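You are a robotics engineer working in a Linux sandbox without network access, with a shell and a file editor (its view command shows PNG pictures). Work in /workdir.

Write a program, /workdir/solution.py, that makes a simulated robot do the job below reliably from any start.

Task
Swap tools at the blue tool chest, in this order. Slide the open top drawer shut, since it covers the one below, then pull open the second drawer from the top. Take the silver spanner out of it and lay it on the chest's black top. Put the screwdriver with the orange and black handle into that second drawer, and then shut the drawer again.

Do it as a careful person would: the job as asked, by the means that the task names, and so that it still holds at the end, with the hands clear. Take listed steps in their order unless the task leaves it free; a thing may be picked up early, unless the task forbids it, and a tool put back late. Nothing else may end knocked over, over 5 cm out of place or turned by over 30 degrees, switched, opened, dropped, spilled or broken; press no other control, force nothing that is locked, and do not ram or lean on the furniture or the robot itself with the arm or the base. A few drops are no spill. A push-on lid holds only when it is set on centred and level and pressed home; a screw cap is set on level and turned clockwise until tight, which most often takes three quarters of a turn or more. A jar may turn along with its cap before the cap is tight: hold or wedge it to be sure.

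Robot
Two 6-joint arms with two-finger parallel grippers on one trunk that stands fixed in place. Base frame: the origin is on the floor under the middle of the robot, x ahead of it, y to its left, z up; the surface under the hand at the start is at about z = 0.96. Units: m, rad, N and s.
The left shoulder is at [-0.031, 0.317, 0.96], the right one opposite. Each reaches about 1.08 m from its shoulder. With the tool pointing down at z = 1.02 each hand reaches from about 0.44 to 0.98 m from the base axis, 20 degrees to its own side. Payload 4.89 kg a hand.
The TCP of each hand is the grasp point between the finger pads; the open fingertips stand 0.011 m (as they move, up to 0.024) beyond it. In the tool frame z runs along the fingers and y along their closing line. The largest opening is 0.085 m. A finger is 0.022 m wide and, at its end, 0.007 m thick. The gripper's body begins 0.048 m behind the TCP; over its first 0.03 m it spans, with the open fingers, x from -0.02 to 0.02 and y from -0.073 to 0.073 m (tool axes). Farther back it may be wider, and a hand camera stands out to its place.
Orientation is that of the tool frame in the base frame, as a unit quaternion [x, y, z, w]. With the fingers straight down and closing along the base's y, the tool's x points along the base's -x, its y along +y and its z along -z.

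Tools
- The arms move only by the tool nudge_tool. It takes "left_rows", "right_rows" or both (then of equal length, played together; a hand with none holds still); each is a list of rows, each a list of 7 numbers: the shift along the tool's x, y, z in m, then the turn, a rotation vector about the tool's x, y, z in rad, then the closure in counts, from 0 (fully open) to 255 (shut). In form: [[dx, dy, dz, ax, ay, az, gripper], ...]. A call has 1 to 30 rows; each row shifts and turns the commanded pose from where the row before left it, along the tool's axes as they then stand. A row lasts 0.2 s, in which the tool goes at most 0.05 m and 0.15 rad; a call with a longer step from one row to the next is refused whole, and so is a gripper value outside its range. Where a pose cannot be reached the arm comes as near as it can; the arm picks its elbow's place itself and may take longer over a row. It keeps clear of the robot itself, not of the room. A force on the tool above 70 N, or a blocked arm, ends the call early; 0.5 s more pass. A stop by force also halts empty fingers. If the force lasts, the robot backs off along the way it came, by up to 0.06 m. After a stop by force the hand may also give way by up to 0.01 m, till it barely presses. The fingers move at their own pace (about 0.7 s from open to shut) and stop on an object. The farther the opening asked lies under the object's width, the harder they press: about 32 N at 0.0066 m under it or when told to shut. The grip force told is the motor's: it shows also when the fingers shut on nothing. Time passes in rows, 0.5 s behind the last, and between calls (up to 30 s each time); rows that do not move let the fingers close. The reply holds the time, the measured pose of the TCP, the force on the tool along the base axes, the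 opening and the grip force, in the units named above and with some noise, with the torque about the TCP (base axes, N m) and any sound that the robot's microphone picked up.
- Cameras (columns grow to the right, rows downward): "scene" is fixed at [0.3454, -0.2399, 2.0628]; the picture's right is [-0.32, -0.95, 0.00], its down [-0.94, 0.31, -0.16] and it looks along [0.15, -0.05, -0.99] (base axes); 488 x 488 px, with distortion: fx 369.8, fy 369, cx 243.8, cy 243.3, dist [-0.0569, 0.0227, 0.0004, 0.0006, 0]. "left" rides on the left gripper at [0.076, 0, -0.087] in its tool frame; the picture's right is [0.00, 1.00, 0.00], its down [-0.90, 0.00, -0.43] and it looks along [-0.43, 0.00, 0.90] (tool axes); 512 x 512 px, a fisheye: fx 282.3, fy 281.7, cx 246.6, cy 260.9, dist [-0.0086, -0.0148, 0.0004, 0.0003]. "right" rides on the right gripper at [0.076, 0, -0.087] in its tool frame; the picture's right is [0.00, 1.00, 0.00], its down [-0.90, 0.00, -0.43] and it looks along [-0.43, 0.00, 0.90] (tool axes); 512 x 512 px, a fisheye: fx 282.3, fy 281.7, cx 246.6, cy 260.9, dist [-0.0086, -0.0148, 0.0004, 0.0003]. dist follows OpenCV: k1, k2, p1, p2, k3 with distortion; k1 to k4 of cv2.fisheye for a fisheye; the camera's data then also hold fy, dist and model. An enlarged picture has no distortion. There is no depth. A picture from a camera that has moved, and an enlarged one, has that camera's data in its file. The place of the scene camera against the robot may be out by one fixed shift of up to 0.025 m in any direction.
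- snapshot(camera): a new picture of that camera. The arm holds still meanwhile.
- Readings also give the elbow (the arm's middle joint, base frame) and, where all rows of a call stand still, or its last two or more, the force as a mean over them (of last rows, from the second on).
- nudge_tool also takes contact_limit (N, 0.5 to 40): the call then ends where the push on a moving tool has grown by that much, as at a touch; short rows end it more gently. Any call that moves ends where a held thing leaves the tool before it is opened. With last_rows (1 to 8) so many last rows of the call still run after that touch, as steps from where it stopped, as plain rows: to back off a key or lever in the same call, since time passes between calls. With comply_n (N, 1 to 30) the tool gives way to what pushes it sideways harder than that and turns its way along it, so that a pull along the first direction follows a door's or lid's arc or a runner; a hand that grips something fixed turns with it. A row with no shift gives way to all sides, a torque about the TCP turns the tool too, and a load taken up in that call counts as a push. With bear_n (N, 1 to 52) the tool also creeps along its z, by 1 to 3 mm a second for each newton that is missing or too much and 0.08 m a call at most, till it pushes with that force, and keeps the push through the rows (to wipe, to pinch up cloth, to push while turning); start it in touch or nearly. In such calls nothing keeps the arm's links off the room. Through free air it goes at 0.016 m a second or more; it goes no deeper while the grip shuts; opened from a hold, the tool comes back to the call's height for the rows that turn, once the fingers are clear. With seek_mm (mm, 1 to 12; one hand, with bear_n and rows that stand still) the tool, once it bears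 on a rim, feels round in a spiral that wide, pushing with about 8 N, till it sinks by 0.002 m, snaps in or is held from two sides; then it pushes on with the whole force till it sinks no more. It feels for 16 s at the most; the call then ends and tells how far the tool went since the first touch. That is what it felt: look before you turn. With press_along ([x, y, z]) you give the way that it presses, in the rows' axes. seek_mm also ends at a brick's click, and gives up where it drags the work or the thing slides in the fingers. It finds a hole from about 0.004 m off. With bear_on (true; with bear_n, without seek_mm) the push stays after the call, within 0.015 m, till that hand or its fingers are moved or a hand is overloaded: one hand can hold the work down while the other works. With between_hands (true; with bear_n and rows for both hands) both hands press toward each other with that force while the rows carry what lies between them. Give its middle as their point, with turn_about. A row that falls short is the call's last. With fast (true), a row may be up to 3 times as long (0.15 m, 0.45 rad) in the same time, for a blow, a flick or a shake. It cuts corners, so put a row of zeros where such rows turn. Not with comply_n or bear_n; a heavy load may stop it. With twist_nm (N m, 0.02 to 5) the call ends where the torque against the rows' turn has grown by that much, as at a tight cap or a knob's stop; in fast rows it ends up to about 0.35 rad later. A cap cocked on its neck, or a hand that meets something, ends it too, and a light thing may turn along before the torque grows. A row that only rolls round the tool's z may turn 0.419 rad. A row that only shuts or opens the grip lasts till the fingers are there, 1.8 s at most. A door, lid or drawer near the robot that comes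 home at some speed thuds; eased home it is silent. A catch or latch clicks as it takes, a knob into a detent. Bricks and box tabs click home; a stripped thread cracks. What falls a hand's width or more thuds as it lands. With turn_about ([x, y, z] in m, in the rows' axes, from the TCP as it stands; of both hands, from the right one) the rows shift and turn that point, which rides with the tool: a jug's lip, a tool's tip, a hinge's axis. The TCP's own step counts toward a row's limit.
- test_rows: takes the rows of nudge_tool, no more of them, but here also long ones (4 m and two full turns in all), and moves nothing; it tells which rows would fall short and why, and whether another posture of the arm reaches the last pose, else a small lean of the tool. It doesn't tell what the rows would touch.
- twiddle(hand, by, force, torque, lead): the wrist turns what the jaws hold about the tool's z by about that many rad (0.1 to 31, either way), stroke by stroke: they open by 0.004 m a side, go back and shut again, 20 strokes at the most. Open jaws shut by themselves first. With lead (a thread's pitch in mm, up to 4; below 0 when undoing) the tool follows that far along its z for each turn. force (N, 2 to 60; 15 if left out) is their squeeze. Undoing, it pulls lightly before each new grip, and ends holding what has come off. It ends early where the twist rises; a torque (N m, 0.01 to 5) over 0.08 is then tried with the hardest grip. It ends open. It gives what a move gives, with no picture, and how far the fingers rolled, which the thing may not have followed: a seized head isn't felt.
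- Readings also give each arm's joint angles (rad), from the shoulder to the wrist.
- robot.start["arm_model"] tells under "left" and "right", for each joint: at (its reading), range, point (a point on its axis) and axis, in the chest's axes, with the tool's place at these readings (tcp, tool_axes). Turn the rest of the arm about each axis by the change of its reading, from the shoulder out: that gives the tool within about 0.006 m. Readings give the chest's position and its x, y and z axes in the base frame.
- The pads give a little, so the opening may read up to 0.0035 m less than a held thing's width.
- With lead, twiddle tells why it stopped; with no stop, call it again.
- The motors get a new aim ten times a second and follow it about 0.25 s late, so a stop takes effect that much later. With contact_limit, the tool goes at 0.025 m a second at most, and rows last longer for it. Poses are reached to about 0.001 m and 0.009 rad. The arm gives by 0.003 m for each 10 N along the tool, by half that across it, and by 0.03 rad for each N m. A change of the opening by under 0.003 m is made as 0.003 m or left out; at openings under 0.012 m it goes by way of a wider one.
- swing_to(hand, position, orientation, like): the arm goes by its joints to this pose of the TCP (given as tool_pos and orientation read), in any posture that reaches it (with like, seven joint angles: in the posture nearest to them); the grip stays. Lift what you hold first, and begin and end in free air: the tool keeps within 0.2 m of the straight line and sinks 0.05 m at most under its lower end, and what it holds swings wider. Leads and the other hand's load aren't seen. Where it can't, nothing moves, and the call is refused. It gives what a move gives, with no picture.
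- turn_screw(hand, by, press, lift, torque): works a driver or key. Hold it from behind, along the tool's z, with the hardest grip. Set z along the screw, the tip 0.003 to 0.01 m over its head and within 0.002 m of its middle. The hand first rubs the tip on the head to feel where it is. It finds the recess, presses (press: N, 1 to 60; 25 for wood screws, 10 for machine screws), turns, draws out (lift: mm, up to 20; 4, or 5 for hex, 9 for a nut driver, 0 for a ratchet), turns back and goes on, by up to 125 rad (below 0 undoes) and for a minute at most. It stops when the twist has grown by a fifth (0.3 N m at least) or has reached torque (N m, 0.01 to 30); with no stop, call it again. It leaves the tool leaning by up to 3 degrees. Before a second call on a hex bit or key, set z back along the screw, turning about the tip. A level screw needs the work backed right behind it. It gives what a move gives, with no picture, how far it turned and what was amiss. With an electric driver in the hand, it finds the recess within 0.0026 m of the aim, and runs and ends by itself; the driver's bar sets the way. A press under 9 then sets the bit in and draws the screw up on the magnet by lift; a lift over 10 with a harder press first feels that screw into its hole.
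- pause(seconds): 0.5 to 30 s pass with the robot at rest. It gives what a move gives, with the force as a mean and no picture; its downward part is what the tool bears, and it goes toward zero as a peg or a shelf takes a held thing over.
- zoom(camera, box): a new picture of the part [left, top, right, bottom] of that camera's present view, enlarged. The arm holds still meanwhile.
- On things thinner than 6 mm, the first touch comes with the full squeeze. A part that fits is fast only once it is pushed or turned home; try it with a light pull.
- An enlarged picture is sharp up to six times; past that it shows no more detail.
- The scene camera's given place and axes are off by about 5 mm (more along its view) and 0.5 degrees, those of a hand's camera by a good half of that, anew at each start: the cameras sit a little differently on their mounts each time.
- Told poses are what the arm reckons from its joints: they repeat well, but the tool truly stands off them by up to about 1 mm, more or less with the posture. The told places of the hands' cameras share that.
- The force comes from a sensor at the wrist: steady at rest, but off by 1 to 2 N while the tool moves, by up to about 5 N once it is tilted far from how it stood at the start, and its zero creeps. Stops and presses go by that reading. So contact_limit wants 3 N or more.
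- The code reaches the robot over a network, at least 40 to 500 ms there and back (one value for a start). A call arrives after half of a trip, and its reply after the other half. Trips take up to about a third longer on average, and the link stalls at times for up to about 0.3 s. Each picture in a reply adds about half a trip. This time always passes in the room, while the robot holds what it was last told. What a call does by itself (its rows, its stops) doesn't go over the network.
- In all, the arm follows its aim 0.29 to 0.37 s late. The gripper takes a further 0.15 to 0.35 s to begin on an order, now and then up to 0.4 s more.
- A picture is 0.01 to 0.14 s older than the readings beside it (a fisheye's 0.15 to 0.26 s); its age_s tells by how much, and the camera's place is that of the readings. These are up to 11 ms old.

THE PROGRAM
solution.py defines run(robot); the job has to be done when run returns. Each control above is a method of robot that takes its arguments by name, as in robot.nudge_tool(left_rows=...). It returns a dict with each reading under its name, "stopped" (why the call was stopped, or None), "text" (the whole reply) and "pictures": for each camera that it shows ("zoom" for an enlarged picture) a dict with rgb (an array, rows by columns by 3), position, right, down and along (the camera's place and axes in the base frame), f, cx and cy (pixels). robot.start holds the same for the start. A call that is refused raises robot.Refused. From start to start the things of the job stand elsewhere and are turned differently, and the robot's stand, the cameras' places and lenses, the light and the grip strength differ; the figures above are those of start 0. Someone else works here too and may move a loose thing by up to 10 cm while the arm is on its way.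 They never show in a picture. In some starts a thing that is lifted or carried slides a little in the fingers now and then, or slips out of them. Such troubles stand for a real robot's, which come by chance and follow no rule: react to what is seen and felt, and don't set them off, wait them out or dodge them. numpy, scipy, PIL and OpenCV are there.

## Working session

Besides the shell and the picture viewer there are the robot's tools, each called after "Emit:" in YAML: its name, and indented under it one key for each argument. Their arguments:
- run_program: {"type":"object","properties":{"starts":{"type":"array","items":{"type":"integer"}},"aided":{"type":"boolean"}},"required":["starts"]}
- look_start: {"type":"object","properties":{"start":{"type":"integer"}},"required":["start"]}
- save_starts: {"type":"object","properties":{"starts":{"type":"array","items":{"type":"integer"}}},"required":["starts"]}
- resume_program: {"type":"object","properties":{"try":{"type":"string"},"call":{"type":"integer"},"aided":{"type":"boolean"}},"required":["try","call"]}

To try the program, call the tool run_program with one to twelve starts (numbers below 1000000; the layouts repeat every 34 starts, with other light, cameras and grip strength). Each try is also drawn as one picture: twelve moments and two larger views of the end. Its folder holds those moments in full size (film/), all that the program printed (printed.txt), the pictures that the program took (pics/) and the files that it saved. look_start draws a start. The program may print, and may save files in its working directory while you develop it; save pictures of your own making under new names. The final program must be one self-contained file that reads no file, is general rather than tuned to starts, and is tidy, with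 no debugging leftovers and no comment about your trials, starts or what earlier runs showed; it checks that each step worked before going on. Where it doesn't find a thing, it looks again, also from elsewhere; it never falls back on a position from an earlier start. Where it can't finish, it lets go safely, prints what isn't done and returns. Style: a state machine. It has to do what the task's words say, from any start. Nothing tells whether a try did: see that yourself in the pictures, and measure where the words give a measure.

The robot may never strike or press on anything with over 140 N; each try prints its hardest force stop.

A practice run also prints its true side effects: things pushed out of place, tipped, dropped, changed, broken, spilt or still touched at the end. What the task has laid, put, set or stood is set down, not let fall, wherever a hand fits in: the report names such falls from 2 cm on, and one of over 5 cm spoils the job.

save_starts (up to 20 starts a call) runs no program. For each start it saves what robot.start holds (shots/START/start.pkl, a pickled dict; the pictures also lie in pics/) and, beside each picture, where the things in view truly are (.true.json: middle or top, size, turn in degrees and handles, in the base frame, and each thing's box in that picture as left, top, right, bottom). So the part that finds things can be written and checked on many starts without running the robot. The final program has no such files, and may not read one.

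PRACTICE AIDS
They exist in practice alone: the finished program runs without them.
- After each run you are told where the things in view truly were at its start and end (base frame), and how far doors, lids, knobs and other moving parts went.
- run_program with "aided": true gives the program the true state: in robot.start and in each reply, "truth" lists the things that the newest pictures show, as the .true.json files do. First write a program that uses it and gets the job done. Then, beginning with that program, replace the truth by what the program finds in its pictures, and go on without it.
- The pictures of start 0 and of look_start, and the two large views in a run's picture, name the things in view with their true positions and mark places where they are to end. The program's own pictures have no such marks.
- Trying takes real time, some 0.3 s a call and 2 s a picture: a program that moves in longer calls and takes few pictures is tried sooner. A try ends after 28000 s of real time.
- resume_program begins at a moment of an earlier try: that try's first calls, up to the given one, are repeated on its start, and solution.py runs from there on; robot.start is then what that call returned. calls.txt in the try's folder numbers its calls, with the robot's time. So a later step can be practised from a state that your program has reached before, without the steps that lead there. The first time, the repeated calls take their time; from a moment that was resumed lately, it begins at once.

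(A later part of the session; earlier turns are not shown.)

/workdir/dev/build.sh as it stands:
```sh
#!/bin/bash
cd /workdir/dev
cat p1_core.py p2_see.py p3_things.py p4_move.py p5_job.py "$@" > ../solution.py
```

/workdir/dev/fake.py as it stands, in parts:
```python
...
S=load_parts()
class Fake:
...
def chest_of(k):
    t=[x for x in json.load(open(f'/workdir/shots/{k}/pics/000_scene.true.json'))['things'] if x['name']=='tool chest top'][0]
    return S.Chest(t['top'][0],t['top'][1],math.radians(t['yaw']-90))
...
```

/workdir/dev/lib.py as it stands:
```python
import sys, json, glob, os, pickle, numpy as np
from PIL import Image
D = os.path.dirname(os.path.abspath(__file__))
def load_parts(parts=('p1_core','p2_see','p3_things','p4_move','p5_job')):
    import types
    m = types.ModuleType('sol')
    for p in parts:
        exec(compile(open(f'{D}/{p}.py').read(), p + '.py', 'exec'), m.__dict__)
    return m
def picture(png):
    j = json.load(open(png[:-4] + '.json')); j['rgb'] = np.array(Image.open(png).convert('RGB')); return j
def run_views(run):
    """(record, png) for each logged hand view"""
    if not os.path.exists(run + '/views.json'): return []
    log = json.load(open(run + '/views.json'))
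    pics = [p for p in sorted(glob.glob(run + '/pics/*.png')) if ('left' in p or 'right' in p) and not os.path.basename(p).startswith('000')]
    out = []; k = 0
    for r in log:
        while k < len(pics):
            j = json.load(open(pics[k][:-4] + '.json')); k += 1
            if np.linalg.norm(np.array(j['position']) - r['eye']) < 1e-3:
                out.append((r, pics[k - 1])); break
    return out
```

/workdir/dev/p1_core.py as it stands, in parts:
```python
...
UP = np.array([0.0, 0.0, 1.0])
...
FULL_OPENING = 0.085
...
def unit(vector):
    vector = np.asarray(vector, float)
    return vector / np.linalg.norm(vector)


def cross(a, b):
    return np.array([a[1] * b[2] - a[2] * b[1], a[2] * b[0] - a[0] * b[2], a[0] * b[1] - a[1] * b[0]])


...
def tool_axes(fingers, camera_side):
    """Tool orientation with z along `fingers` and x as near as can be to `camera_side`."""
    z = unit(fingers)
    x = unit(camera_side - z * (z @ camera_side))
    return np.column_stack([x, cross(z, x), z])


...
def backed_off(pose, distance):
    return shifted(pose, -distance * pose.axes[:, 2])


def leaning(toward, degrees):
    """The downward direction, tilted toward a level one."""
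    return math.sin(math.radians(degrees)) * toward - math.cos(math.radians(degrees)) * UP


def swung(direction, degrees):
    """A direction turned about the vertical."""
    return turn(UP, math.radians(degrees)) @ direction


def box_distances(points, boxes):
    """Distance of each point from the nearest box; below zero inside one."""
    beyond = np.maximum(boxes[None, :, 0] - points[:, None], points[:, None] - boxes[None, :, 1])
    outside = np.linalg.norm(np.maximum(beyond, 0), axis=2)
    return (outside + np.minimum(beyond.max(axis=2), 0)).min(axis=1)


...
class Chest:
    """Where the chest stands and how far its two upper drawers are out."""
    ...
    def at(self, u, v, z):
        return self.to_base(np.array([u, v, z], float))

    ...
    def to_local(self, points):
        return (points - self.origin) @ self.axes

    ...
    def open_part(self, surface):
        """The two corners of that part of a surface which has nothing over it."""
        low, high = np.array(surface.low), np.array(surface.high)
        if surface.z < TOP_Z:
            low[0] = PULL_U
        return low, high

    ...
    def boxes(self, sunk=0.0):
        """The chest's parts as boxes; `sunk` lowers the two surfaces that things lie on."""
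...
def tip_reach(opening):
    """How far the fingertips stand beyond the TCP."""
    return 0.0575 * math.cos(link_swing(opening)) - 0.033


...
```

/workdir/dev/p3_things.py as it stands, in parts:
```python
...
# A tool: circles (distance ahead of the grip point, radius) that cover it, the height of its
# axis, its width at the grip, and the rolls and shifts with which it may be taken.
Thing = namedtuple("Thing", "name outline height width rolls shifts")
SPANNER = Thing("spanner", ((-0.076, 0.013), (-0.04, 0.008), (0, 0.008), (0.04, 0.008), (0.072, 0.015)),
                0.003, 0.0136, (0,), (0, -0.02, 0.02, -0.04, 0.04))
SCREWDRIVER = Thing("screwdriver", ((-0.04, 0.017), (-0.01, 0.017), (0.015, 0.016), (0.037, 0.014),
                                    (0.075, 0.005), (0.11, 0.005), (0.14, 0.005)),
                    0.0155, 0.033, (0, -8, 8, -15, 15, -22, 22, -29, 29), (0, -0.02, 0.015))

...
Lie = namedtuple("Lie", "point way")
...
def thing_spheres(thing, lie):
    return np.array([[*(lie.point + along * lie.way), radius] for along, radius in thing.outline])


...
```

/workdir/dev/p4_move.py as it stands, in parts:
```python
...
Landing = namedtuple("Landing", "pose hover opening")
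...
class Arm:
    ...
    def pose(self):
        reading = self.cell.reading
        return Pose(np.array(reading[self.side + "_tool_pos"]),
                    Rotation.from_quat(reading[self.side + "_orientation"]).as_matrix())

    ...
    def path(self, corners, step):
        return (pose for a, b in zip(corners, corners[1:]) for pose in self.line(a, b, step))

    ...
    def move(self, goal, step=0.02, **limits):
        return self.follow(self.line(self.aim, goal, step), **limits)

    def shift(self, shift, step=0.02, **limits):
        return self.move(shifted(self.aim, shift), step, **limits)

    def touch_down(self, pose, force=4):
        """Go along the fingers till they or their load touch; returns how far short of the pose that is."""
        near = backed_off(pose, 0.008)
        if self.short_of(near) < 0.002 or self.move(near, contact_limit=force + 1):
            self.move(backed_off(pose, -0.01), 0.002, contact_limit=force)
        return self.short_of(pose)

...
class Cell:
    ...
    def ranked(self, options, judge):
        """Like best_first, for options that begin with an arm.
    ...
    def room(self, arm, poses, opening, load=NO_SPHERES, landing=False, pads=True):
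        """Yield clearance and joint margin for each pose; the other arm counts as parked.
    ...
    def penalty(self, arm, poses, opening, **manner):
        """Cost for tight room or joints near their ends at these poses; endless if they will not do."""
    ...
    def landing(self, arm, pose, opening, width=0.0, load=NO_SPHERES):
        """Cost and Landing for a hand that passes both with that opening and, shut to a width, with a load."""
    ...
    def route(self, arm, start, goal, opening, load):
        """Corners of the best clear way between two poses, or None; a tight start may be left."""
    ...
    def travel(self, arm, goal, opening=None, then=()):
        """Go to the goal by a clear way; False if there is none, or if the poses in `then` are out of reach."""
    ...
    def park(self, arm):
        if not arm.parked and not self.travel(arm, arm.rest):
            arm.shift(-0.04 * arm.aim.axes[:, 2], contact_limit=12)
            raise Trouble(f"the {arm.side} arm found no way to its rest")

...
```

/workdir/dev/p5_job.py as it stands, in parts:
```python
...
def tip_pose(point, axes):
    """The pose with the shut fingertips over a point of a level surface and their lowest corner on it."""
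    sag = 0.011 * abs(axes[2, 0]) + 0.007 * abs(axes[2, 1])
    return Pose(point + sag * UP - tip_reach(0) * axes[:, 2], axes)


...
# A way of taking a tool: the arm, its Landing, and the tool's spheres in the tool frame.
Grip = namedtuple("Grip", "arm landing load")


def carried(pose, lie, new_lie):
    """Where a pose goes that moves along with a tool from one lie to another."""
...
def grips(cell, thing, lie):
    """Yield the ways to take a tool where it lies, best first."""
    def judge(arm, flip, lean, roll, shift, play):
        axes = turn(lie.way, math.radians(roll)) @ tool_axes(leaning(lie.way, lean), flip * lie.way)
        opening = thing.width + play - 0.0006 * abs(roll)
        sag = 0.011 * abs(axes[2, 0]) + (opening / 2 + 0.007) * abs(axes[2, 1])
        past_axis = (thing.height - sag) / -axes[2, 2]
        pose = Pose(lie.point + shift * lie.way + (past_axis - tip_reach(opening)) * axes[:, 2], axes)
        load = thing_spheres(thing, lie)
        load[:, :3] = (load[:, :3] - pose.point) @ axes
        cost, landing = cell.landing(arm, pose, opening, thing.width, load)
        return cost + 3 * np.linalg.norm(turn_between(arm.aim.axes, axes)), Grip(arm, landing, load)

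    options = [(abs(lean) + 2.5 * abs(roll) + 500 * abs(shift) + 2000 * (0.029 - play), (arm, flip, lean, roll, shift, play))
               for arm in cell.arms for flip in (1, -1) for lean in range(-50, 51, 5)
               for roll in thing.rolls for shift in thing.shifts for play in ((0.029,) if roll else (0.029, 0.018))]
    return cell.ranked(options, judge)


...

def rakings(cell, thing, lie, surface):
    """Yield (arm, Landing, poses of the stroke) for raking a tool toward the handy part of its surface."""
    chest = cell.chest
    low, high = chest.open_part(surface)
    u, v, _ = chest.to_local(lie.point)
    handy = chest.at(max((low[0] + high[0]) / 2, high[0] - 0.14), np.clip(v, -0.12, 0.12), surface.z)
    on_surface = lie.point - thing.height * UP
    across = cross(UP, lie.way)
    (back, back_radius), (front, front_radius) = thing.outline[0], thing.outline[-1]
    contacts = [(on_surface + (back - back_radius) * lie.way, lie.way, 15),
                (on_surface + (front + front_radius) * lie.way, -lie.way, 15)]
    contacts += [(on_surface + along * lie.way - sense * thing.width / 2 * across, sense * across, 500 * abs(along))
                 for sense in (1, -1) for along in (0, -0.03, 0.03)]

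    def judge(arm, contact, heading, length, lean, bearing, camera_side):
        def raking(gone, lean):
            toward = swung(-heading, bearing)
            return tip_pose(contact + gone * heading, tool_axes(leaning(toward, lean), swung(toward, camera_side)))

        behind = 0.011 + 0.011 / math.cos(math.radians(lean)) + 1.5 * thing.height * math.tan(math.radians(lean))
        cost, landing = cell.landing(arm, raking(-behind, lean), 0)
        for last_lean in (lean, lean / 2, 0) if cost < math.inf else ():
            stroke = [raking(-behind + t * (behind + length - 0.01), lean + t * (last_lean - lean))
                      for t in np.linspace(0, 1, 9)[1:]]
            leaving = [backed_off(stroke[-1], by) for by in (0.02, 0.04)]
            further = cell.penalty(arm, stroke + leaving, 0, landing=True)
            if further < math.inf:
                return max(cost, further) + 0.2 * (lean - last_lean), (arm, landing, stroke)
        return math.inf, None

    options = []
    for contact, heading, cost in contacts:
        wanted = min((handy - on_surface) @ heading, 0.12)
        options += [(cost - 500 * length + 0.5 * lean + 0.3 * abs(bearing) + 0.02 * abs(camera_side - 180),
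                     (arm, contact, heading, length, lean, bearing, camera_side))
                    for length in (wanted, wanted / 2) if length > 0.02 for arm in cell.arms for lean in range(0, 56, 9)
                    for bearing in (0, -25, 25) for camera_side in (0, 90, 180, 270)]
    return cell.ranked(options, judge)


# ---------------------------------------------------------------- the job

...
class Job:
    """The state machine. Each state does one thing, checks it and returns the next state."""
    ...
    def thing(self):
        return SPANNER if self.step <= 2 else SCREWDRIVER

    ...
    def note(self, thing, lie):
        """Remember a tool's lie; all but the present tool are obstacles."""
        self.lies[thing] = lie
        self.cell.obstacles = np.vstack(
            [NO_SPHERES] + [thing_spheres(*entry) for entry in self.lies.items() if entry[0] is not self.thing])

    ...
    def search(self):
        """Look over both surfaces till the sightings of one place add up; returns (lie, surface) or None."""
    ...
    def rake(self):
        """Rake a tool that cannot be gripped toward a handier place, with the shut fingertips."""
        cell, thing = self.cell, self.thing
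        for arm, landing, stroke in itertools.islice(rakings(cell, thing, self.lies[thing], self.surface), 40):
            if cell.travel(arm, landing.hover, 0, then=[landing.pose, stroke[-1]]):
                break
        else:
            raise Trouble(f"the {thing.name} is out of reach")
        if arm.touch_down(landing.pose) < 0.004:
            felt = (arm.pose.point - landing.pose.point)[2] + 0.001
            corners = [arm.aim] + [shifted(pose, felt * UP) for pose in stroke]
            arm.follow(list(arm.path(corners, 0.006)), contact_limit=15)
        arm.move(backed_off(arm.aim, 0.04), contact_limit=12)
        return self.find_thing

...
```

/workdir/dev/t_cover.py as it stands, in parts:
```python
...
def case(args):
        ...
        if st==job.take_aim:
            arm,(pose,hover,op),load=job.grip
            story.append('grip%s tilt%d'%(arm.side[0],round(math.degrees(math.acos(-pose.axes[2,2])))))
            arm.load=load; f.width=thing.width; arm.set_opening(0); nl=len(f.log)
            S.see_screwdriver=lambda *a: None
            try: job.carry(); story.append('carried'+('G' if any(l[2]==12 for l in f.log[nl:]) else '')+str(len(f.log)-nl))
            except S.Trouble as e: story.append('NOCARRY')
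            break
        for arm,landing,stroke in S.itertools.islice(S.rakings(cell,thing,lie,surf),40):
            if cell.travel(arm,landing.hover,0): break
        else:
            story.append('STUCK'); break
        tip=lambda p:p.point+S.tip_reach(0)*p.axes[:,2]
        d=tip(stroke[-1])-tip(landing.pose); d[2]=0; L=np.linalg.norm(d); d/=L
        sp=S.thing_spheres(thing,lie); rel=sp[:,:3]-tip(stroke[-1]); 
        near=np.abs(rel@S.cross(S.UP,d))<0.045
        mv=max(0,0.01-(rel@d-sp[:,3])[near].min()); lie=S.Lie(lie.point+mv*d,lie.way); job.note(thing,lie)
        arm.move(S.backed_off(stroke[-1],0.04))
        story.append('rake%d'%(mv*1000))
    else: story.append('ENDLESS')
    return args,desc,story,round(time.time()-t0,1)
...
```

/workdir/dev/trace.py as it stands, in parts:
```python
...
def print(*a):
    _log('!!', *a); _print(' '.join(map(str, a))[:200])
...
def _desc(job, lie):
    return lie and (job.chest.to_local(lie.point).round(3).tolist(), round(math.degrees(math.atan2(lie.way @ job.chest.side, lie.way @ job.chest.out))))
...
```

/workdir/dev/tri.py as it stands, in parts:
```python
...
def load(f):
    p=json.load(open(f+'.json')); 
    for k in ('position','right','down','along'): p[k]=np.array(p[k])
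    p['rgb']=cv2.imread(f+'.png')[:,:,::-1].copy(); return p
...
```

View /workdir/runs/013_start14/film.png

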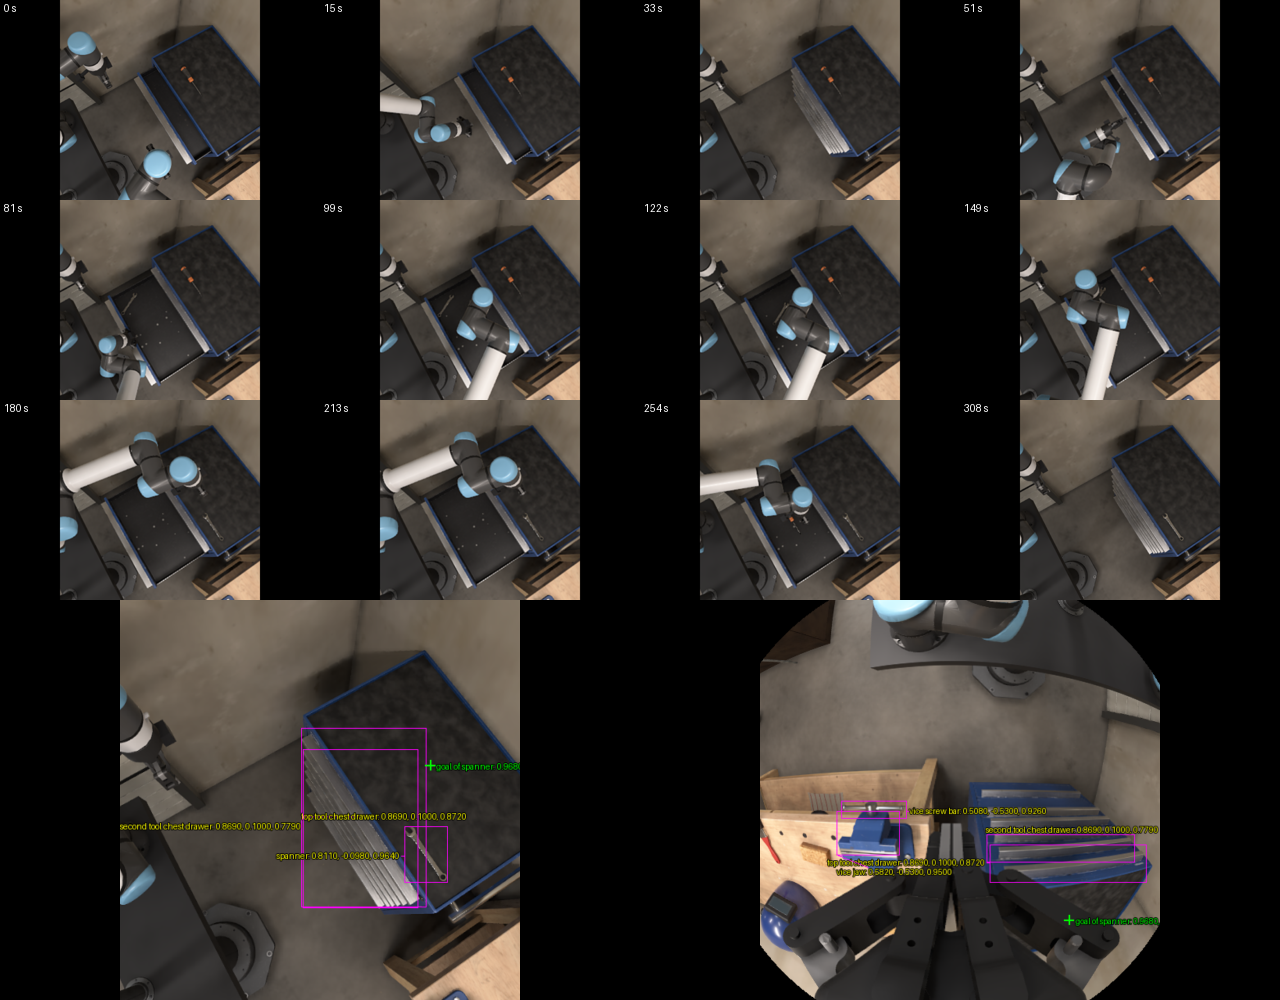

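```bash
cd /workdir; sed -n '/state check_open/,$p' runs/013_start14/trace.txt | grep -v "^    [0-9.]* [lr] [0-9]*  \[" | cut -c1-170
```

```text
state check_open spanner 87.7
  drawer 1 0.3610000000000003 [0.0, 0.37498976311935783]
state find_thing spanner 93.5
  sight spanner 0.759 ([0.507, -0.22, 0.762], -152) 0.7 truth (([0.505, -0.226, 0.762], -151), 1)
state reach spanner 96.3
state rake spanner 96.3
    106.8 r 3 5 [0.5183, -0.2422, 0.7932] F [-0.1, -0.2, 0.0] w 0.0  
    109.2 r 9 4 [0.5189, -0.2435, 0.7826] F [-0.1, -0.3, 0.9] w 0.0 STOP 8 (right hand): touch by as muc 
    115.2 r 24 15 [0.4574, -0.1305, 0.7838] F [-1.1, 1.4, 2.9] w 0.0  
    117.7 r 3 12 [0.4548, -0.1243, 0.8218] F [-0.4, 0.4, -1.1] w 0.0  
state find_thing spanner 117.7
  sight spanner 0.759 ([0.449, -0.12, 0.762], -152) 0.77 truth (([0.449, -0.124, 0.762], -151), 1)
state reach spanner 123.6
state take_aim spanner 130.3
  grip right [ 0.  0. -1.] 0.043
  sight spanner 0.759 ([0.451, -0.12, 0.762], -152) 0.69 truth (([0.449, -0.124, 0.762], -151), 1)
    133.9 r 1 8 [0.4496, -0.1211, 0.8407] F [0.7, -0.4, 0.3] w 0.0433  
state pick_up spanner 133.9
    136.9 r 3 5 [0.4494, -0.1211, 0.789] F [0.1, -0.1, 0.6] w 0.0433  
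    139.2 r 10 4 [0.4493, -0.1209, 0.7804] F [0.2, 0.0, 1.1] w 0.0433 STOP 8 (right hand): touch by as muc 
    145.5 r 6 12 [0.4493, -0.121, 0.8415] F [0.2, -0.3, -1.7] w 0.0137  
state carry spanner 145.5
state set_down spanner 155.2
    158.6 r 3 5 [0.1525, 0.1954, 0.9925] F [0.0, -0.3, -0.3] w 0.0137  
    161.0 r 9 4 [0.1521, 0.1952, 0.9841] F [0.2, -0.3, 1.1] w 0.0137 STOP 8 (right hand): touch by as muc 
state find_thing spanner 165.6
  sight spanner 0.96 ([0.156, 0.198, 0.963], -88) 0.82 truth (([0.153, 0.192, 0.964], -89), 1)
state find_thing screwdriver 176.8
  sight screwdriver 0.96 ([0.106, -0.133, 0.975], 88) 1.0 truth (([0.106, -0.142, 0.975], 91), 0)
state reach screwdriver 180.9
state take_aim screwdriver 187.6
  grip left [ 0.  0. -1.] 0.062
  sight screwdriver 0.96 ([0.103, -0.134, 0.975], 90) 1.0 truth (([0.106, -0.142, 0.975], 91), 0)
    190.2 l 1 8 [0.1011, -0.1327, 1.0398] F [-0.2, -0.8, 0.1] w 0.0622  
state pick_up screwdriver 190.2
    193.2 l 3 5 [0.1009, -0.1326, 0.9878] F [0.9, -0.6, 0.3] w 0.0622  
    195.7 l 10 4 [0.1014, -0.1325, 0.9788] F [1.1, -0.4, 1.1] w 0.0622 STOP 9 (left hand): touch by as much 
    201.2 l 6 12 [0.1022, -0.133, 1.031] F [0.7, -0.4, -0.1] w 0.0 STOP 6 (left hand): the held thing left the tool; the comman 
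!! The screwdriver: it slipped out of the fingers.
state slipped screwdriver 202.6
state find_thing screwdriver 202.6
  sight screwdriver 0.96 ([0.105, -0.136, 0.975], 87) 1.0 truth (([0.105, -0.146, 0.975], 88), 22)
state reach screwdriver 210.4
state take_aim screwdriver 218.1
  grip left [ 0.  0. -1.] 0.062
  sight screwdriver 0.96 ([0.102, -0.138, 0.975], 89) 1.0 truth (([0.105, -0.146, 0.975], 88), 22)
    220.8 l 1 8 [0.1017, -0.1363, 1.0382] F [0.1, -0.9, -0.6] w 0.0622  
state pick_up screwdriver 220.8
    223.7 l 3 5 [0.1019, -0.136, 0.9869] F [0.3, -0.8, 0.3] w 0.0622  
    226.1 l 10 4 [0.1022, -0.136, 0.9786] F [-0.5, -0.4, 1.5] w 0.0622 STOP 8 (left hand): touch by as much 
    232.2 l 6 12 [0.1021, -0.136, 1.0384] F [0.2, -0.3, -1.4] w 0.0326  
state carry screwdriver 232.2
state set_down screwdriver 239.9
    243.0 l 3 5 [0.4033, -0.0859, 0.791] F [-0.4, -0.6, -0.4] w 0.0326  
    245.1 l 10 4 [0.4033, -0.0859, 0.7822] F [0.3, -0.5, -0.2] w 0.0326 STOP 7 (left hand): touch by as much 
state find_thing screwdriver 249.7
  sight screwdriver 0.759 ([0.406, -0.086, 0.774], 89) 1.0 truth (([0.406, -0.096, 0.774], 89), 22)
state shut_second screwdriver 256.3
    279.0 r 8 40 [0.4036, -0.0001, 0.8403] F [-5.0, -0.9, -0.8] w 0.0  
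state shut_second screwdriver 280.5
    288.5 r 4 40 [0.3012, -0.0003, 0.8403] F [-4.2, 2.9, -1.5] w 0.0  
    292.4 r 18 20 [0.2825, -0.0003, 0.8409] F [-1.6, 1.6, -1.6] w 0.0 STOP 16 (right hand): touch by as mu ['heard: click']
state check_shut screwdriver 293.9
  drawer 1 None [0.0, 0.0]
state withdraw screwdriver 303.8
!! Done.
```

```bash
cd /workdir/dev; cat > /tmp/a.py <<'E'
import sys; sys.path.insert(0,'/workdir/dev')
from fake import *
for k,dr in((0,0.195),(1,0.375)):
  f=Fake(k); job=S.Job(f); cell=job.cell
  c=cell.chest=chest_of(k); c.drawn[1]=dr
  for arm in cell.arms:
    for lean in (27,36,40,45,50,54,60,66):
        row=[]
        for cam in (0,90,180,270):
            best=None
            for bearing in (0,-15,15,-30,30):
                toward=S.swung(-c.out,bearing); ax=S.tool_axes(S.leaning(toward,lean),S.swung(toward,cam))
                for u in np.arange(0.16,0.3,0.004):
                    cost,l=cell.landing(arm,S.tip_pose(c.at(u,-0.06,S.FLOOR_Z),ax),0)
                    if cost<math.inf:
                        if best is None or u<best[0]: best=(round(float(u),3),bearing)
                        break
            row.append(best)
        print(k,arm.side,lean,row)
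E
python3 /tmp/a.py
```

```text
0 right 27 [None, (0.264, 0), (0.256, -30), (0.264, 0)]
0 right 36 [(0.288, 0), (0.24, 0), (0.232, -30), (0.24, 0)]
0 right 40 [(0.276, 0), (0.232, 0), None, (0.232, 0)]
0 right 45 [None, (0.224, -15), None, (0.224, -15)]
0 right 50 [None, None, None, (0.224, -30)]
0 right 54 [None, None, None, None]
0 right 60 [None, None, None, None]
0 right 66 [None, None, None, None]
0 left 27 [None, (0.264, 0), (0.256, -30), (0.264, 0)]
0 left 36 [(0.288, 15), (0.24, 0), (0.232, -30), (0.24, 0)]
0 left 40 [(0.276, 15), (0.232, 0), None, (0.232, 0)]
0 left 45 [None, (0.256, -15), None, (0.256, -15)]
0 left 50 [None, None, None, None]
0 left 54 [None, None, None, None]
0 left 60 [None, None, None, None]
0 left 66 [None, None, None, None]
1 right 27 [None, (0.264, 0), (0.252, 0), (0.264, 0)]
1 right 36 [(0.288, 0), (0.24, 0), (0.224, 0), (0.24, 0)]
1 right 40 [(0.276, 0), (0.232, 0), (0.216, 0), (0.232, 0)]
1 right 45 [(0.264, 0), (0.224, 0), (0.2, 0), (0.224, 0)]
1 right 50 [(0.252, 0), (0.216, 0), None, (0.216, 0)]
1 right 54 [(0.244, -15), None, None, None]
1 right 60 [(0.236, -30), None, None, None]
1 right 66 [None, None, None, None]
1 left 27 [None, (0.264, 0), (0.252, 0), (0.264, 0)]
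1 left 36 [(0.288, 0), (0.24, 0), (0.224, 0), (0.24, 0)]
1 left 40 [(0.276, 0), (0.232, 0), (0.216, 0), (0.232, 0)]
1 left 45 [(0.264, 0), (0.224, 0), (0.2, 0), (0.224, 0)]
1 left 50 [(0.252, 0), (0.216, 0), None, (0.216, 0)]
1 left 54 [(0.248, 30), None, None, None]
1 left 60 [None, None, None, None]
1 left 66 [None, None, None, None]
```

```bash
cd /workdir/dev; python3 - <<'E'
s=open('p5_job.py').read()
a=s.index("def rakings"); b=s.index("# ---------------------------------------------------------------- the job")
s=s[:a]+'''def rakings(cell, thing, lie, surface):
    """Yield (arm, Landing, poses of the stroke) for raking a tool toward the handy part of its surface."""
    chest = cell.chest
    low, high = chest.open_part(surface)
    v = chest.to_local(lie.point)[1]
    handy = chest.at(max((low[0] + high[0]) / 2, high[0] - 0.14), np.clip(v, -0.12, 0.12), surface.z)
    middle, across = lie.point - thing.height * UP, cross(UP, lie.way)
    (back, back_radius), (front, front_radius) = thing.outline[0], thing.outline[-1]
    contacts = [(15, middle + (back - back_radius) * lie.way, lie.way),
                (15, middle + (front + front_radius) * lie.way, -lie.way)]
    contacts += [(500 * abs(along), middle + along * lie.way - sense * thing.width / 2 * across, sense * across)
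                 for sense in (1, -1) for along in (0, *thing.levers)]

    def judge(arm, contact, heading, length, gap, lean, bearing, camera_side):
        def raking(gone, lean):
            toward, tilt = swung(-heading, bearing), math.radians(lean)
            overhang = 0.011 * math.cos(tilt) + 1.5 * thing.height * math.tan(tilt)
            return tip_pose(contact + (gone - overhang) * heading,
                            tool_axes(leaning(toward, lean), swung(toward, camera_side)))

        cost, landing = cell.landing(arm, raking(-gap, lean), 0)
        for last_lean in (lean, lean / 2, 0) if cost < math.inf else ():
            stroke = [raking(-gap + t * (gap + length), lean + t * (last_lean - lean)) for t in np.linspace(0, 1, 9)[1:]]
            further = cell.penalty(arm, stroke + [backed_off(stroke[-1], by) for by in (0.02, 0.04)], 0, landing=True)
            if further < math.inf:
                return max(cost, further) + 0.2 * (lean - last_lean), (arm, landing, stroke)
        return math.inf, None

    options = []
    for cost, contact, heading in contacts:
        wanted = min((handy - middle) @ heading, 0.12)
        options += [(cost - 500 * length - 2000 * gap + 0.5 * lean + 0.3 * abs(bearing) + 0.02 * abs(camera_side - 180),
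                     (arm, contact, heading, length, gap, lean, bearing, camera_side))
                    for length in (wanted, wanted / 2) if length > 0.02 for gap in (0.013, 0.005)
                    for arm in cell.arms for lean in (0, 12, 24, 33, 40, 46, 52)
                    for bearing in (0, -20, 20, -40, 40) for camera_side in (0, 90, 135, 180, 225, 270)]
    return cell.ranked(options, judge)


'''+s[b:]
s=s.replace('''        cost, landing = cell.landing(arm, pose, opening, thing.width, load)
        return cost + 3''','''        cost, landing = cell.landing(arm, pose, opening, thing.width, load)
        return cost + 3''')
s=s.replace('''        load = thing_spheres(thing, lie)
        load[:, :3] = (load[:, :3] - pose.point) @ axes
''','''        load = np.column_stack([(centres - pose.point) @ axes, radii])
''')
s=s.replace('''    """Yield the ways to take a tool where it lies, best first."""
''','''    """Yield the ways to take a tool where it lies, best first; it counts as slimmer where it is near a wall."""
    centres = thing_spheres(thing, lie)[:, :3]
    to_wall = box_distances(cell.chest.to_local(centres), cell.chest.boxes(0.05))
    radii = np.minimum([radius for _, radius in thing.outline], to_wall - 0.01)

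''')
open('p5_job.py','w').write(s)
s=open('p3_things.py').read()
s=s.replace('''axis, its width at the grip, and the rolls and shifts with which it may be taken.''','''axis, its width at the grip, the rolls and shifts with which it may be taken, and the shifts
# at which it may be raked round.''')
s=s.replace('rolls shifts")','rolls shifts levers")')
s=s.replace("(0, -0.02, 0.02, -0.04, 0.04))","(0, -0.02, 0.02, -0.04, 0.04), (-0.025, 0.025, -0.05, 0.05))")
s=s.replace("(0, -0.02, 0.015))","(0, -0.02, 0.015), (-0.035, 0.03))")
open('p3_things.py','w').write(s)
E
cat > /tmp/a.py <<'E'
import sys; sys.path.insert(0,'/workdir/dev')
from fake import *
f=Fake(0); job=S.Job(f); cell=job.cell
for a in cell.arms: cell.park(a)
c=cell.chest=chest_of(0); c.drawn[1]=0.195
for u,ang in ((0.239,75),(0.233,75),(0.228,75),(0.233,90)):
    lie=S.Lie(c.at(u,-0.064,0.762),S.swung(c.out,ang)); t0=time.time()
    for arm,l,st in S.itertools.islice(S.rakings(cell,S.SPANNER,lie,c.liner),3):
        tip=lambda p:c.to_local(p.point+S.tip_reach(0)*p.axes[:,2]).round(3)
        print(u,ang,arm.side,tip(l.pose),(l.pose.axes.T@c.axes).round(2)[[0,2]].tolist(),tip(st[-1]),(st[-1].axes[:,2]@c.axes).round(2),round(min(cell.room(arm,[l.pose]+st,0,landing=True))[0],4), cell.route(arm,arm.aim,l.hover,0,S.NO_SPHERES) is not None)
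    print(u,ang,round(time.time()-t0,1))
E
python3 /tmp/a.py
```

```text
0.239 75 right [ 0.221 -0.007  0.767] [[0.66, 0.65, -0.39], [-0.62, 0.17, -0.77]] [ 0.324 -0.035  0.759] [ 0.  0. -1.] 0.0042 True
0.239 75 left [ 0.221 -0.007  0.767] [[0.66, 0.65, -0.39], [-0.62, 0.17, -0.77]] [ 0.324 -0.035  0.759] [ 0.  0. -1.] 0.0042 True
0.239 75 right [ 0.229 -0.009  0.768] [[0.17, -0.9, -0.41], [-0.69, 0.19, -0.69]] [ 0.324 -0.035  0.759] [ 0.  0. -1.] 0.0085 True
0.239 75 6.2
0.233 75 right [ 0.223 -0.009  0.767] [[0.66, 0.65, -0.39], [-0.62, 0.17, -0.77]] [ 0.323 -0.036  0.759] [ 0.  0. -1.] 0.0052 True
0.233 75 left [ 0.223 -0.009  0.767] [[0.66, 0.65, -0.39], [-0.62, 0.17, -0.77]] [ 0.323 -0.036  0.759] [ 0.  0. -1.] 0.0052 True
0.233 75 right [ 0.222 -0.009  0.765] [[0.57, 0.82, -0.0], [-0.65, 0.45, -0.62]] [ 0.323 -0.036  0.759] [ 0.  0. -1.] 0.005 True
0.233 75 5.3
0.228 75 5.0
0.233 90 4.5
```

```bash
cd /workdir/dev; grep -n "snapshot" ../runs/013_start0/calls.txt | head -5; grep -n -m3 -B3 "state rake" ../runs/013_start0/trace.txt | cut -c1-150 | head -8
cat > mkresume.py <<'E'
import sys, json, pickle, numpy as np
run, k, body = sys.argv[1], int(sys.argv[2]), open(sys.argv[3]).read()
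st = pickle.load(open(f'/workdir/shots/{k%34}/start.pkl', 'rb'))
am = json.loads(json.dumps(st['arm_model'], default=lambda a: np.array(a).tolist()))
views = json.load(open(f'/workdir/{run}/views.json'))
print(f'''

_VIEWS = {[(v['clock'], v['chest']) for v in views]!r}
def run(robot):
    start = dict(robot.start); start['arm_model'] = {am!r}
    class R:
        def __getattr__(s, n): return start if n == 'start' else getattr(robot, n)
    job = Job(R()); cell = job.cell
    c = min(_VIEWS, key=lambda v: abs(v[0] - start['clock']))[1]
    chest = cell.chest = Chest(*c[:3]); chest.drawn = c[3:]
    for a in cell.arms: a.closure = round(255 * (1 - a.opening / FULL_OPENING))
''' + ''.join('    ' + l + '\n' for l in body.splitlines()))
E
cat > /tmp/body.py <<'E'
job.step = 2; job.surface = chest.liner
lie, _ = job.search(); job.note(SPANNER, lie)
arm = cell.arms[0]
heading = cross(UP, lie.way); heading *= np.sign(heading @ chest.out)
def raking(gone, lean):
    return tip_pose(lie.point + 0.002 * UP + (gone - 0.008) * heading, tool_axes(leaning(-heading, lean), swung(-heading, 225)))
cost, landing = cell.landing(arm, raking(0.004, 40), 0); print(cost)
assert cost < math.inf and cell.travel(arm, landing.hover, 0)
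print('short', arm.touch_down(landing.pose))
arm.shift(-0.0012 * UP)
for k in range(4):
    arm.shift(0.01 * heading, 0.003)
arm.move(backed_off(arm.aim, 0.04), contact_limit=12)
print(_desc(job, lie), _desc(job, job.search()[0]))
E
python3 mkresume.py runs/013_start0 0 /tmp/body.py > /tmp/res.py; ./build.sh trace.py /tmp/res.py
```

```text
5:5 5.5 s snapshot
9:9 9.7 s snapshot
44:44 82.5 s snapshot
48:48 84.5 s snapshot
52:52 88.5 s snapshot
46-    88.4 r 1  [0.4155, 0.0005, 1.0478] F [-0.4, -0.3, 0.7] w 0.0848  
47-  sight spanner 0.759 ([0.233, -0.064, 0.762], 74) 0.37 truth (([0.236, -0.062, 0.762], 75), 1)
48-state reach spanner 88.4
49:state rake spanner 88.4
--
56-    98.4 r 1  [0.4152, 0.0006, 1.0482] F [-0.3, -0.8, 0.0] w 0.0848  
57-  sight spanner 0.759 ([0.233, -0.062, 0.762], 76) 0.35 truth (([0.236, -0.062, 0.762], 75), 1)
58-state reach spanner 98.4
```

Emit:
resume_program:
  try: "runs/013_start0"
  call: 44
  aided: true

```text
start 0: the program ran to its end; ended at 126 s after 26 calls; force stops 0; side effects: none; picture: runs/014_start0/film.png
truly, at the start (base frame, m): top tool chest drawer middle [0.53, -0.459, 0.872], slid to 0.12 (shut 0.0, open 0.375); tool chest top top [0.684, -0.614, 0.96], turned -135.0 degrees; cross screwdriver middle [0.66, -0.687, 0.975], turned 140.0 degrees
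truly, at the end (base frame, m): top tool chest drawer middle [0.615, -0.544, 0.872], slid to -0.0 (shut 0.0, open 0.375); second tool chest drawer middle [0.476, -0.406, 0.779], slid to 0.1957 (shut 0.0, open 0.375); spanner middle [0.547, -0.372, 0.762], turned -150.0 degrees; tool chest top top [0.684, -0.614, 0.96], turned -135.0 degrees; cross screwdriver middle [0.66, -0.687, 0.975], turned 140.0 degrees; second tool chest drawer inside top [0.54, -0.469, 0.759], turned -135.0 degrees
truly, parts that move: top tool chest drawer slides from 0 (shut) to 375 (open) mm: 120 at the start, 0 to 120 on the way, -0 at the end; fourth tool chest drawer slides from 0 (shut) to 375 (open) mm: 0 at the start, 0 to 0 on the way, 0 at the end; fifth tool chest drawer slides from 0 (shut) to 375 (open) mm: 0 at the start, 0 to 0 on the way, 0 at the end; second tool chest drawer slides from 0 (shut) to 375 (open) mm: 195.6 at the start, 195.4 to 195.9 on the way, 195.7 at the end
19.548873034311793
short -0.002738836998324188
([0.235, -0.058, 0.762], 78) ([0.265, -0.072, 0.762], 76)
```

```bash
cd /workdir; cut -c1-170 runs/014_start0/trace.txt; ls runs/014_start0/pics
```

```text
    83.5 r 1  [0.2926, 0.0001, 1.0656] F [-0.5, -0.8, 0.3] w 0.0848  
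    84.4 r 1  [0.2926, 0.0001, 1.0656] F [-0.5, -0.9, 0.1] w 0.0848  
    85.3 r 1  [0.2926, 0.0001, 1.0656] F [-0.4, -0.9, 0.0] w 0.0848  
  sight spanner 0.759 ([0.237, -0.062, 0.762], 78) 0.4 truth (([0.237, -0.061, 0.762], 75), 1)
    88.3 r 4  [0.4147, -0.0005, 1.0483] F [-0.4, -1.4, 0.4] w 0.0848  
    89.2 r 1  [0.4149, -0.0001, 1.0486] F [-0.5, -0.8, 0.8] w 0.0848  
  sight spanner 0.759 ([0.235, -0.058, 0.762], 78) 0.35 truth (([0.236, -0.062, 0.762], 75), 1)
!! 19.548873034311793
    92.6 r 1  [0.4149, -0.0001, 1.0486] F [-0.4, -1.0, 0.6] w 0.0  
    95.5 r 10  [0.2959, -0.0706, 0.8503] F [-1.7, -0.4, 1.3] w 0.0  
    99.0 r 4 5 [0.2516, -0.0618, 0.7971] F [-1.3, -0.1, 1.3] w 0.0  
    101.3 r 9 4 [0.2441, -0.0603, 0.789] F [-1.6, -1.3, 1.1] w 0.0 STOP 8 (right hand): touch by as muc 
!! short -0.002738836998324188
    102.2 r 1  [0.2442, -0.0604, 0.7889] F [-2.0, -1.7, 6.0] w 0.0  
    103.7 r 4  [0.2539, -0.062, 0.7889] F [-0.6, -1.8, 5.0] w 0.0  
    105.2 r 4  [0.2642, -0.0645, 0.7889] F [0.3, -2.4, 6.8] w 0.0  
    106.7 r 4  [0.2733, -0.0666, 0.7888] F [-0.8, -2.4, 6.5] w 0.0  
    108.2 r 4  [0.2761, -0.0683, 0.7887] F [17.9, -18.3, 5.8] w 0.0  
    109.3 r 3 12 [0.2762, -0.069, 0.789] F [-0.7, -2.6, 1.8] w 0.0 STOP 1 (right hand): touch by as muc 
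    122.6 r 13 12 [0.2935, 0.0003, 1.0906] F [-0.2, -0.3, -0.2] w 0.0  
    123.5 r 1  [0.2936, 0.0001, 1.0654] F [-0.7, 0.1, 0.3] w 0.0  
    125.4 r 1  [0.2936, 0.0001, 1.0654] F [-0.7, 0.0, 0.5] w 0.0848  
    126.3 r 1  [0.2936, 0.0001, 1.0654] F [-0.6, -0.2, 0.5] w 0.0848  
  sight spanner 0.759 ([0.265, -0.072, 0.762], 76) 0.51 truth (([0.267, -0.069, 0.762], 75), 1)
!! ([0.235, -0.058, 0.762], 78) ([0.265, -0.072, 0.762], 76)
057_right.json
057_right.png
062_right.json
062_right.png
067_right.json
067_right.png
088_right.json
088_right.png
```

```bash
cd /workdir/dev; python3 - <<'E'
s=open('p5_job.py').read()
a=s.index("def rakings"); b=s.index("# ---------------------------------------------------------------- the job")
s=s[:a]+'''def rakings(cell, thing, lie, surface):
    """Yield the ways to draw a tool toward the handy part of its surface, from behind or by pressing on it."""
    chest = cell.chest
    low, high = chest.open_part(surface)
    v = chest.to_local(lie.point)[1]
    middle, across = lie.point - thing.height * UP, cross(UP, lie.way)
    to_handy = chest.at(max((low[0] + high[0]) / 2, high[0] - 0.14), np.clip(v, -0.12, 0.12), surface.z) - middle
    contacts = [(0, middle - (thing.width / 2 + 0.016) * side, side, False) for side in (across, -across)]
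    contacts += [(20 + 200 * abs(along), middle + along * lie.way + height * UP, unit(to_handy + 0.02 * chest.out), True)
                 for along, height in thing.presses]

    def judge(arm, contact, heading, pressing, length, lean, bearing, camera_side):
        def raking(gone, lean):
            toward, tilt = swung(-heading, bearing), math.radians(lean)
            overhang = 0.008 * math.cos(tilt) + (0 if pressing else 1.5 * thing.height * math.tan(tilt))
            return tip_pose(contact + (gone - overhang) * heading,
                            tool_axes(leaning(toward, lean), swung(toward, camera_side)))

        cost, landing = cell.landing(arm, raking(0, lean), 0)
        for last_lean in (lean, lean / 2, 0) if cost < math.inf else ():
            stroke = [raking(t * length, lean + t * (last_lean - lean)) for t in np.linspace(0, 1, 9)[1:]]
            further = cell.penalty(arm, stroke + [backed_off(stroke[-1], by) for by in (0.02, 0.04)], 0, landing=True)
            if further < math.inf:
                return max(cost, further) + 0.2 * (lean - last_lean), Raking(arm, landing, stroke, pressing)
        return math.inf, None

    options = []
    for cost, contact, heading, pressing in contacts:
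        wanted = min(to_handy @ heading, 0.12)
        options += [(cost - 500 * length + 0.5 * lean + 0.3 * abs(bearing) + 0.02 * abs(camera_side - 180),
                     (arm, contact, heading, pressing, length + (0 if pressing else 0.013), lean, bearing, camera_side))
                    for length in (wanted, wanted / 2) if length > 0.015
                    for arm in cell.arms for lean in (0, 12, 24, 33, 40, 46, 52)
                    for bearing in (0, -20, 20, -40, 40) for camera_side in (0, 90, 135, 180, 225, 270)]
    return cell.ranked(options, judge)


'''+s[b:]
s=s.replace('''Grip = namedtuple("Grip", "arm landing load")
''','''Grip = namedtuple("Grip", "arm landing load")
# A way of drawing one along with the shut fingertips: the stroke's poses follow the Landing.
Raking = namedtuple("Raking", "arm landing stroke pressing")
''')
s=s.replace("for arm, landing, stroke in itertools","for arm, landing, stroke, pressing in itertools")
s=s.replace('''        if arm.touch_down(landing.pose) < 0.004:
            felt = (arm.pose.point - landing.pose.point)[2] + 0.001
''','''        if abs(arm.touch_down(landing.pose)) < 0.009:
            felt = (arm.pose.point - landing.pose.point)[2] + (-0.0012 if pressing else 0.001)
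''')
open('p5_job.py','w').write(s)
s=open('p3_things.py').read()
s=s.replace('''and the shifts
# at which it may be raked round.''','''and the points
# (distance ahead, height) on which a fingertip may press to draw it along.''')
s=s.replace('rolls shifts levers")','rolls shifts presses")')
s=s.replace("0.003, 0.0136, (0,), (0, -0.02, 0.02, -0.04, 0.04), (-0.025, 0.025, -0.05, 0.05))","0.003, 0.0136, (0,), (0, -0.02, 0.02, -0.04, 0.04),\n                ((0, 0.004), (-0.035, 0.004), (0.035, 0.004), (-0.07, 0.005), (0.065, 0.005)))")
s=s.replace("(0, -0.02, 0.015), (-0.035, 0.03))","(0, -0.02, 0.015),\n                    ((0, 0.031), (-0.04, 0.031), (0.125, 0.005)))")
open('p3_things.py','w').write(s)
s=open('t_cover.py').read()
s=s.replace("for arm,landing,stroke in","for arm,landing,stroke,pressing in")
s=s.replace("mv=max(0,0.01-(rel@d-sp[:,3])[near].min());","mv=(min(L,0.015) if thing is S.SCREWDRIVER and abs(d@lie.way)<0.7 and landing.pose.point[2]-surf.z>0.04 else L) if pressing else L-0.013;")
s=s.replace("'rake%d'%(mv*1000)","('press' if pressing else 'rake')+'%d'%(mv*1000)")
open('t_cover.py','w').write(s)
E
sed -i 's/for arm,l,st in/for arm,l,st,pr in/; s/print(u,ang,arm.side,/print(u,ang,pr,arm.side,/; s/liner),3)/liner),2)/' /tmp/a.py; python3 /tmp/a.py;  time python3 t_cover.py 50 "[1,2,3,5,6,20,30]" "[('spanner','liner'),('screwdriver','liner')]"; time python3 t_cover.py 24 "[0]" "[('spanner','liner'),('screwdriver','top'),('screwdriver','liner')]"
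```

```text
0.239 75 True right [ 0.233 -0.064  0.771] [[0.47, -0.79, -0.39], [-0.64, 0.0, -0.77]] [ 0.327 -0.064  0.763] [ 0.  0. -1.] 0.0118 True
0.239 75 True right [ 0.233 -0.064  0.771] [[0.47, 0.79, -0.39], [-0.64, 0.0, -0.77]] [ 0.327 -0.064  0.763] [ 0.  0. -1.] 0.0118 True
0.239 75 3.6
0.233 75 True right [ 0.236 -0.03   0.771] [[0.47, -0.79, -0.39], [-0.64, 0.0, -0.77]] [ 0.336 -0.03   0.763] [ 0.  0. -1.] 0.0114 True
0.233 75 True left [ 0.236 -0.03   0.771] [[0.47, -0.79, -0.39], [-0.64, 0.0, -0.77]] [ 0.336 -0.03   0.763] [ 0.  0. -1.] 0.0114 True
0.233 75 3.0
0.228 75 True right [ 0.232 -0.03   0.768] [[0.34, 0.94, -0.0], [-0.68, 0.25, -0.69]] [ 0.336 -0.03   0.763] [ 0.  0. -1.] 0.0118 True
0.228 75 True right [ 0.231 -0.03   0.771] [[0.47, -0.79, -0.39], [-0.64, -0.0, -0.77]] [ 0.336 -0.03   0.763] [ 0.  0. -1.] 0.0099 True
0.228 75 3.4
0.233 90 True right [ 0.227 -0.064  0.771] [[0.71, -0.59, -0.39], [-0.6, -0.22, -0.77]] [ 0.326 -0.064  0.763] [ 0.  0. -1.] 0.0065 True
0.233 90 True left [ 0.227 -0.064  0.771] [[0.71, -0.59, -0.39], [-0.6, -0.22, -0.77]] [ 0.326 -0.064  0.763] [ 0.  0. -1.] 0.0065 True
0.233 90 3.2
('spanner', 'liner') 50 ok 50 direct 46 guarded 4 time [1.4  3.01 4.6 ]
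('screwdriver', 'liner') 50 ok 50 direct 47 guarded 0 time [0.5  1.93 9.5 ]
    5 3 ([0.224, -0.157, -72], ['press15', 'press15', 'press15', 'gripr tilt31', 'carried1'], 8.1)
    20 19 ([0.214, -0.113, -101], ['press15', 'press15', 'press15', 'gripr tilt48', 'carried1'], 9.5)
real	1m11.853s
user	2m16.627s
sys	0m0.188s
Traceback (most recent call last):
  File "/workdir/dev/t_cover.py", line 55, in <module>
    R=Pool(2).map(case,jobs,2)
multiprocessing.pool.MaybeEncodingError: Error sending result: '<multiprocessing.pool.ExceptionWithTraceback object at 0x7f79f36e3620>'. Reason: 'PicklingError("Can't pickle <class 'sol.Trouble'>: import of module 'sol' failed")'

real	4m56.838s
user	9m20.003s
sys	0m0.193s
```

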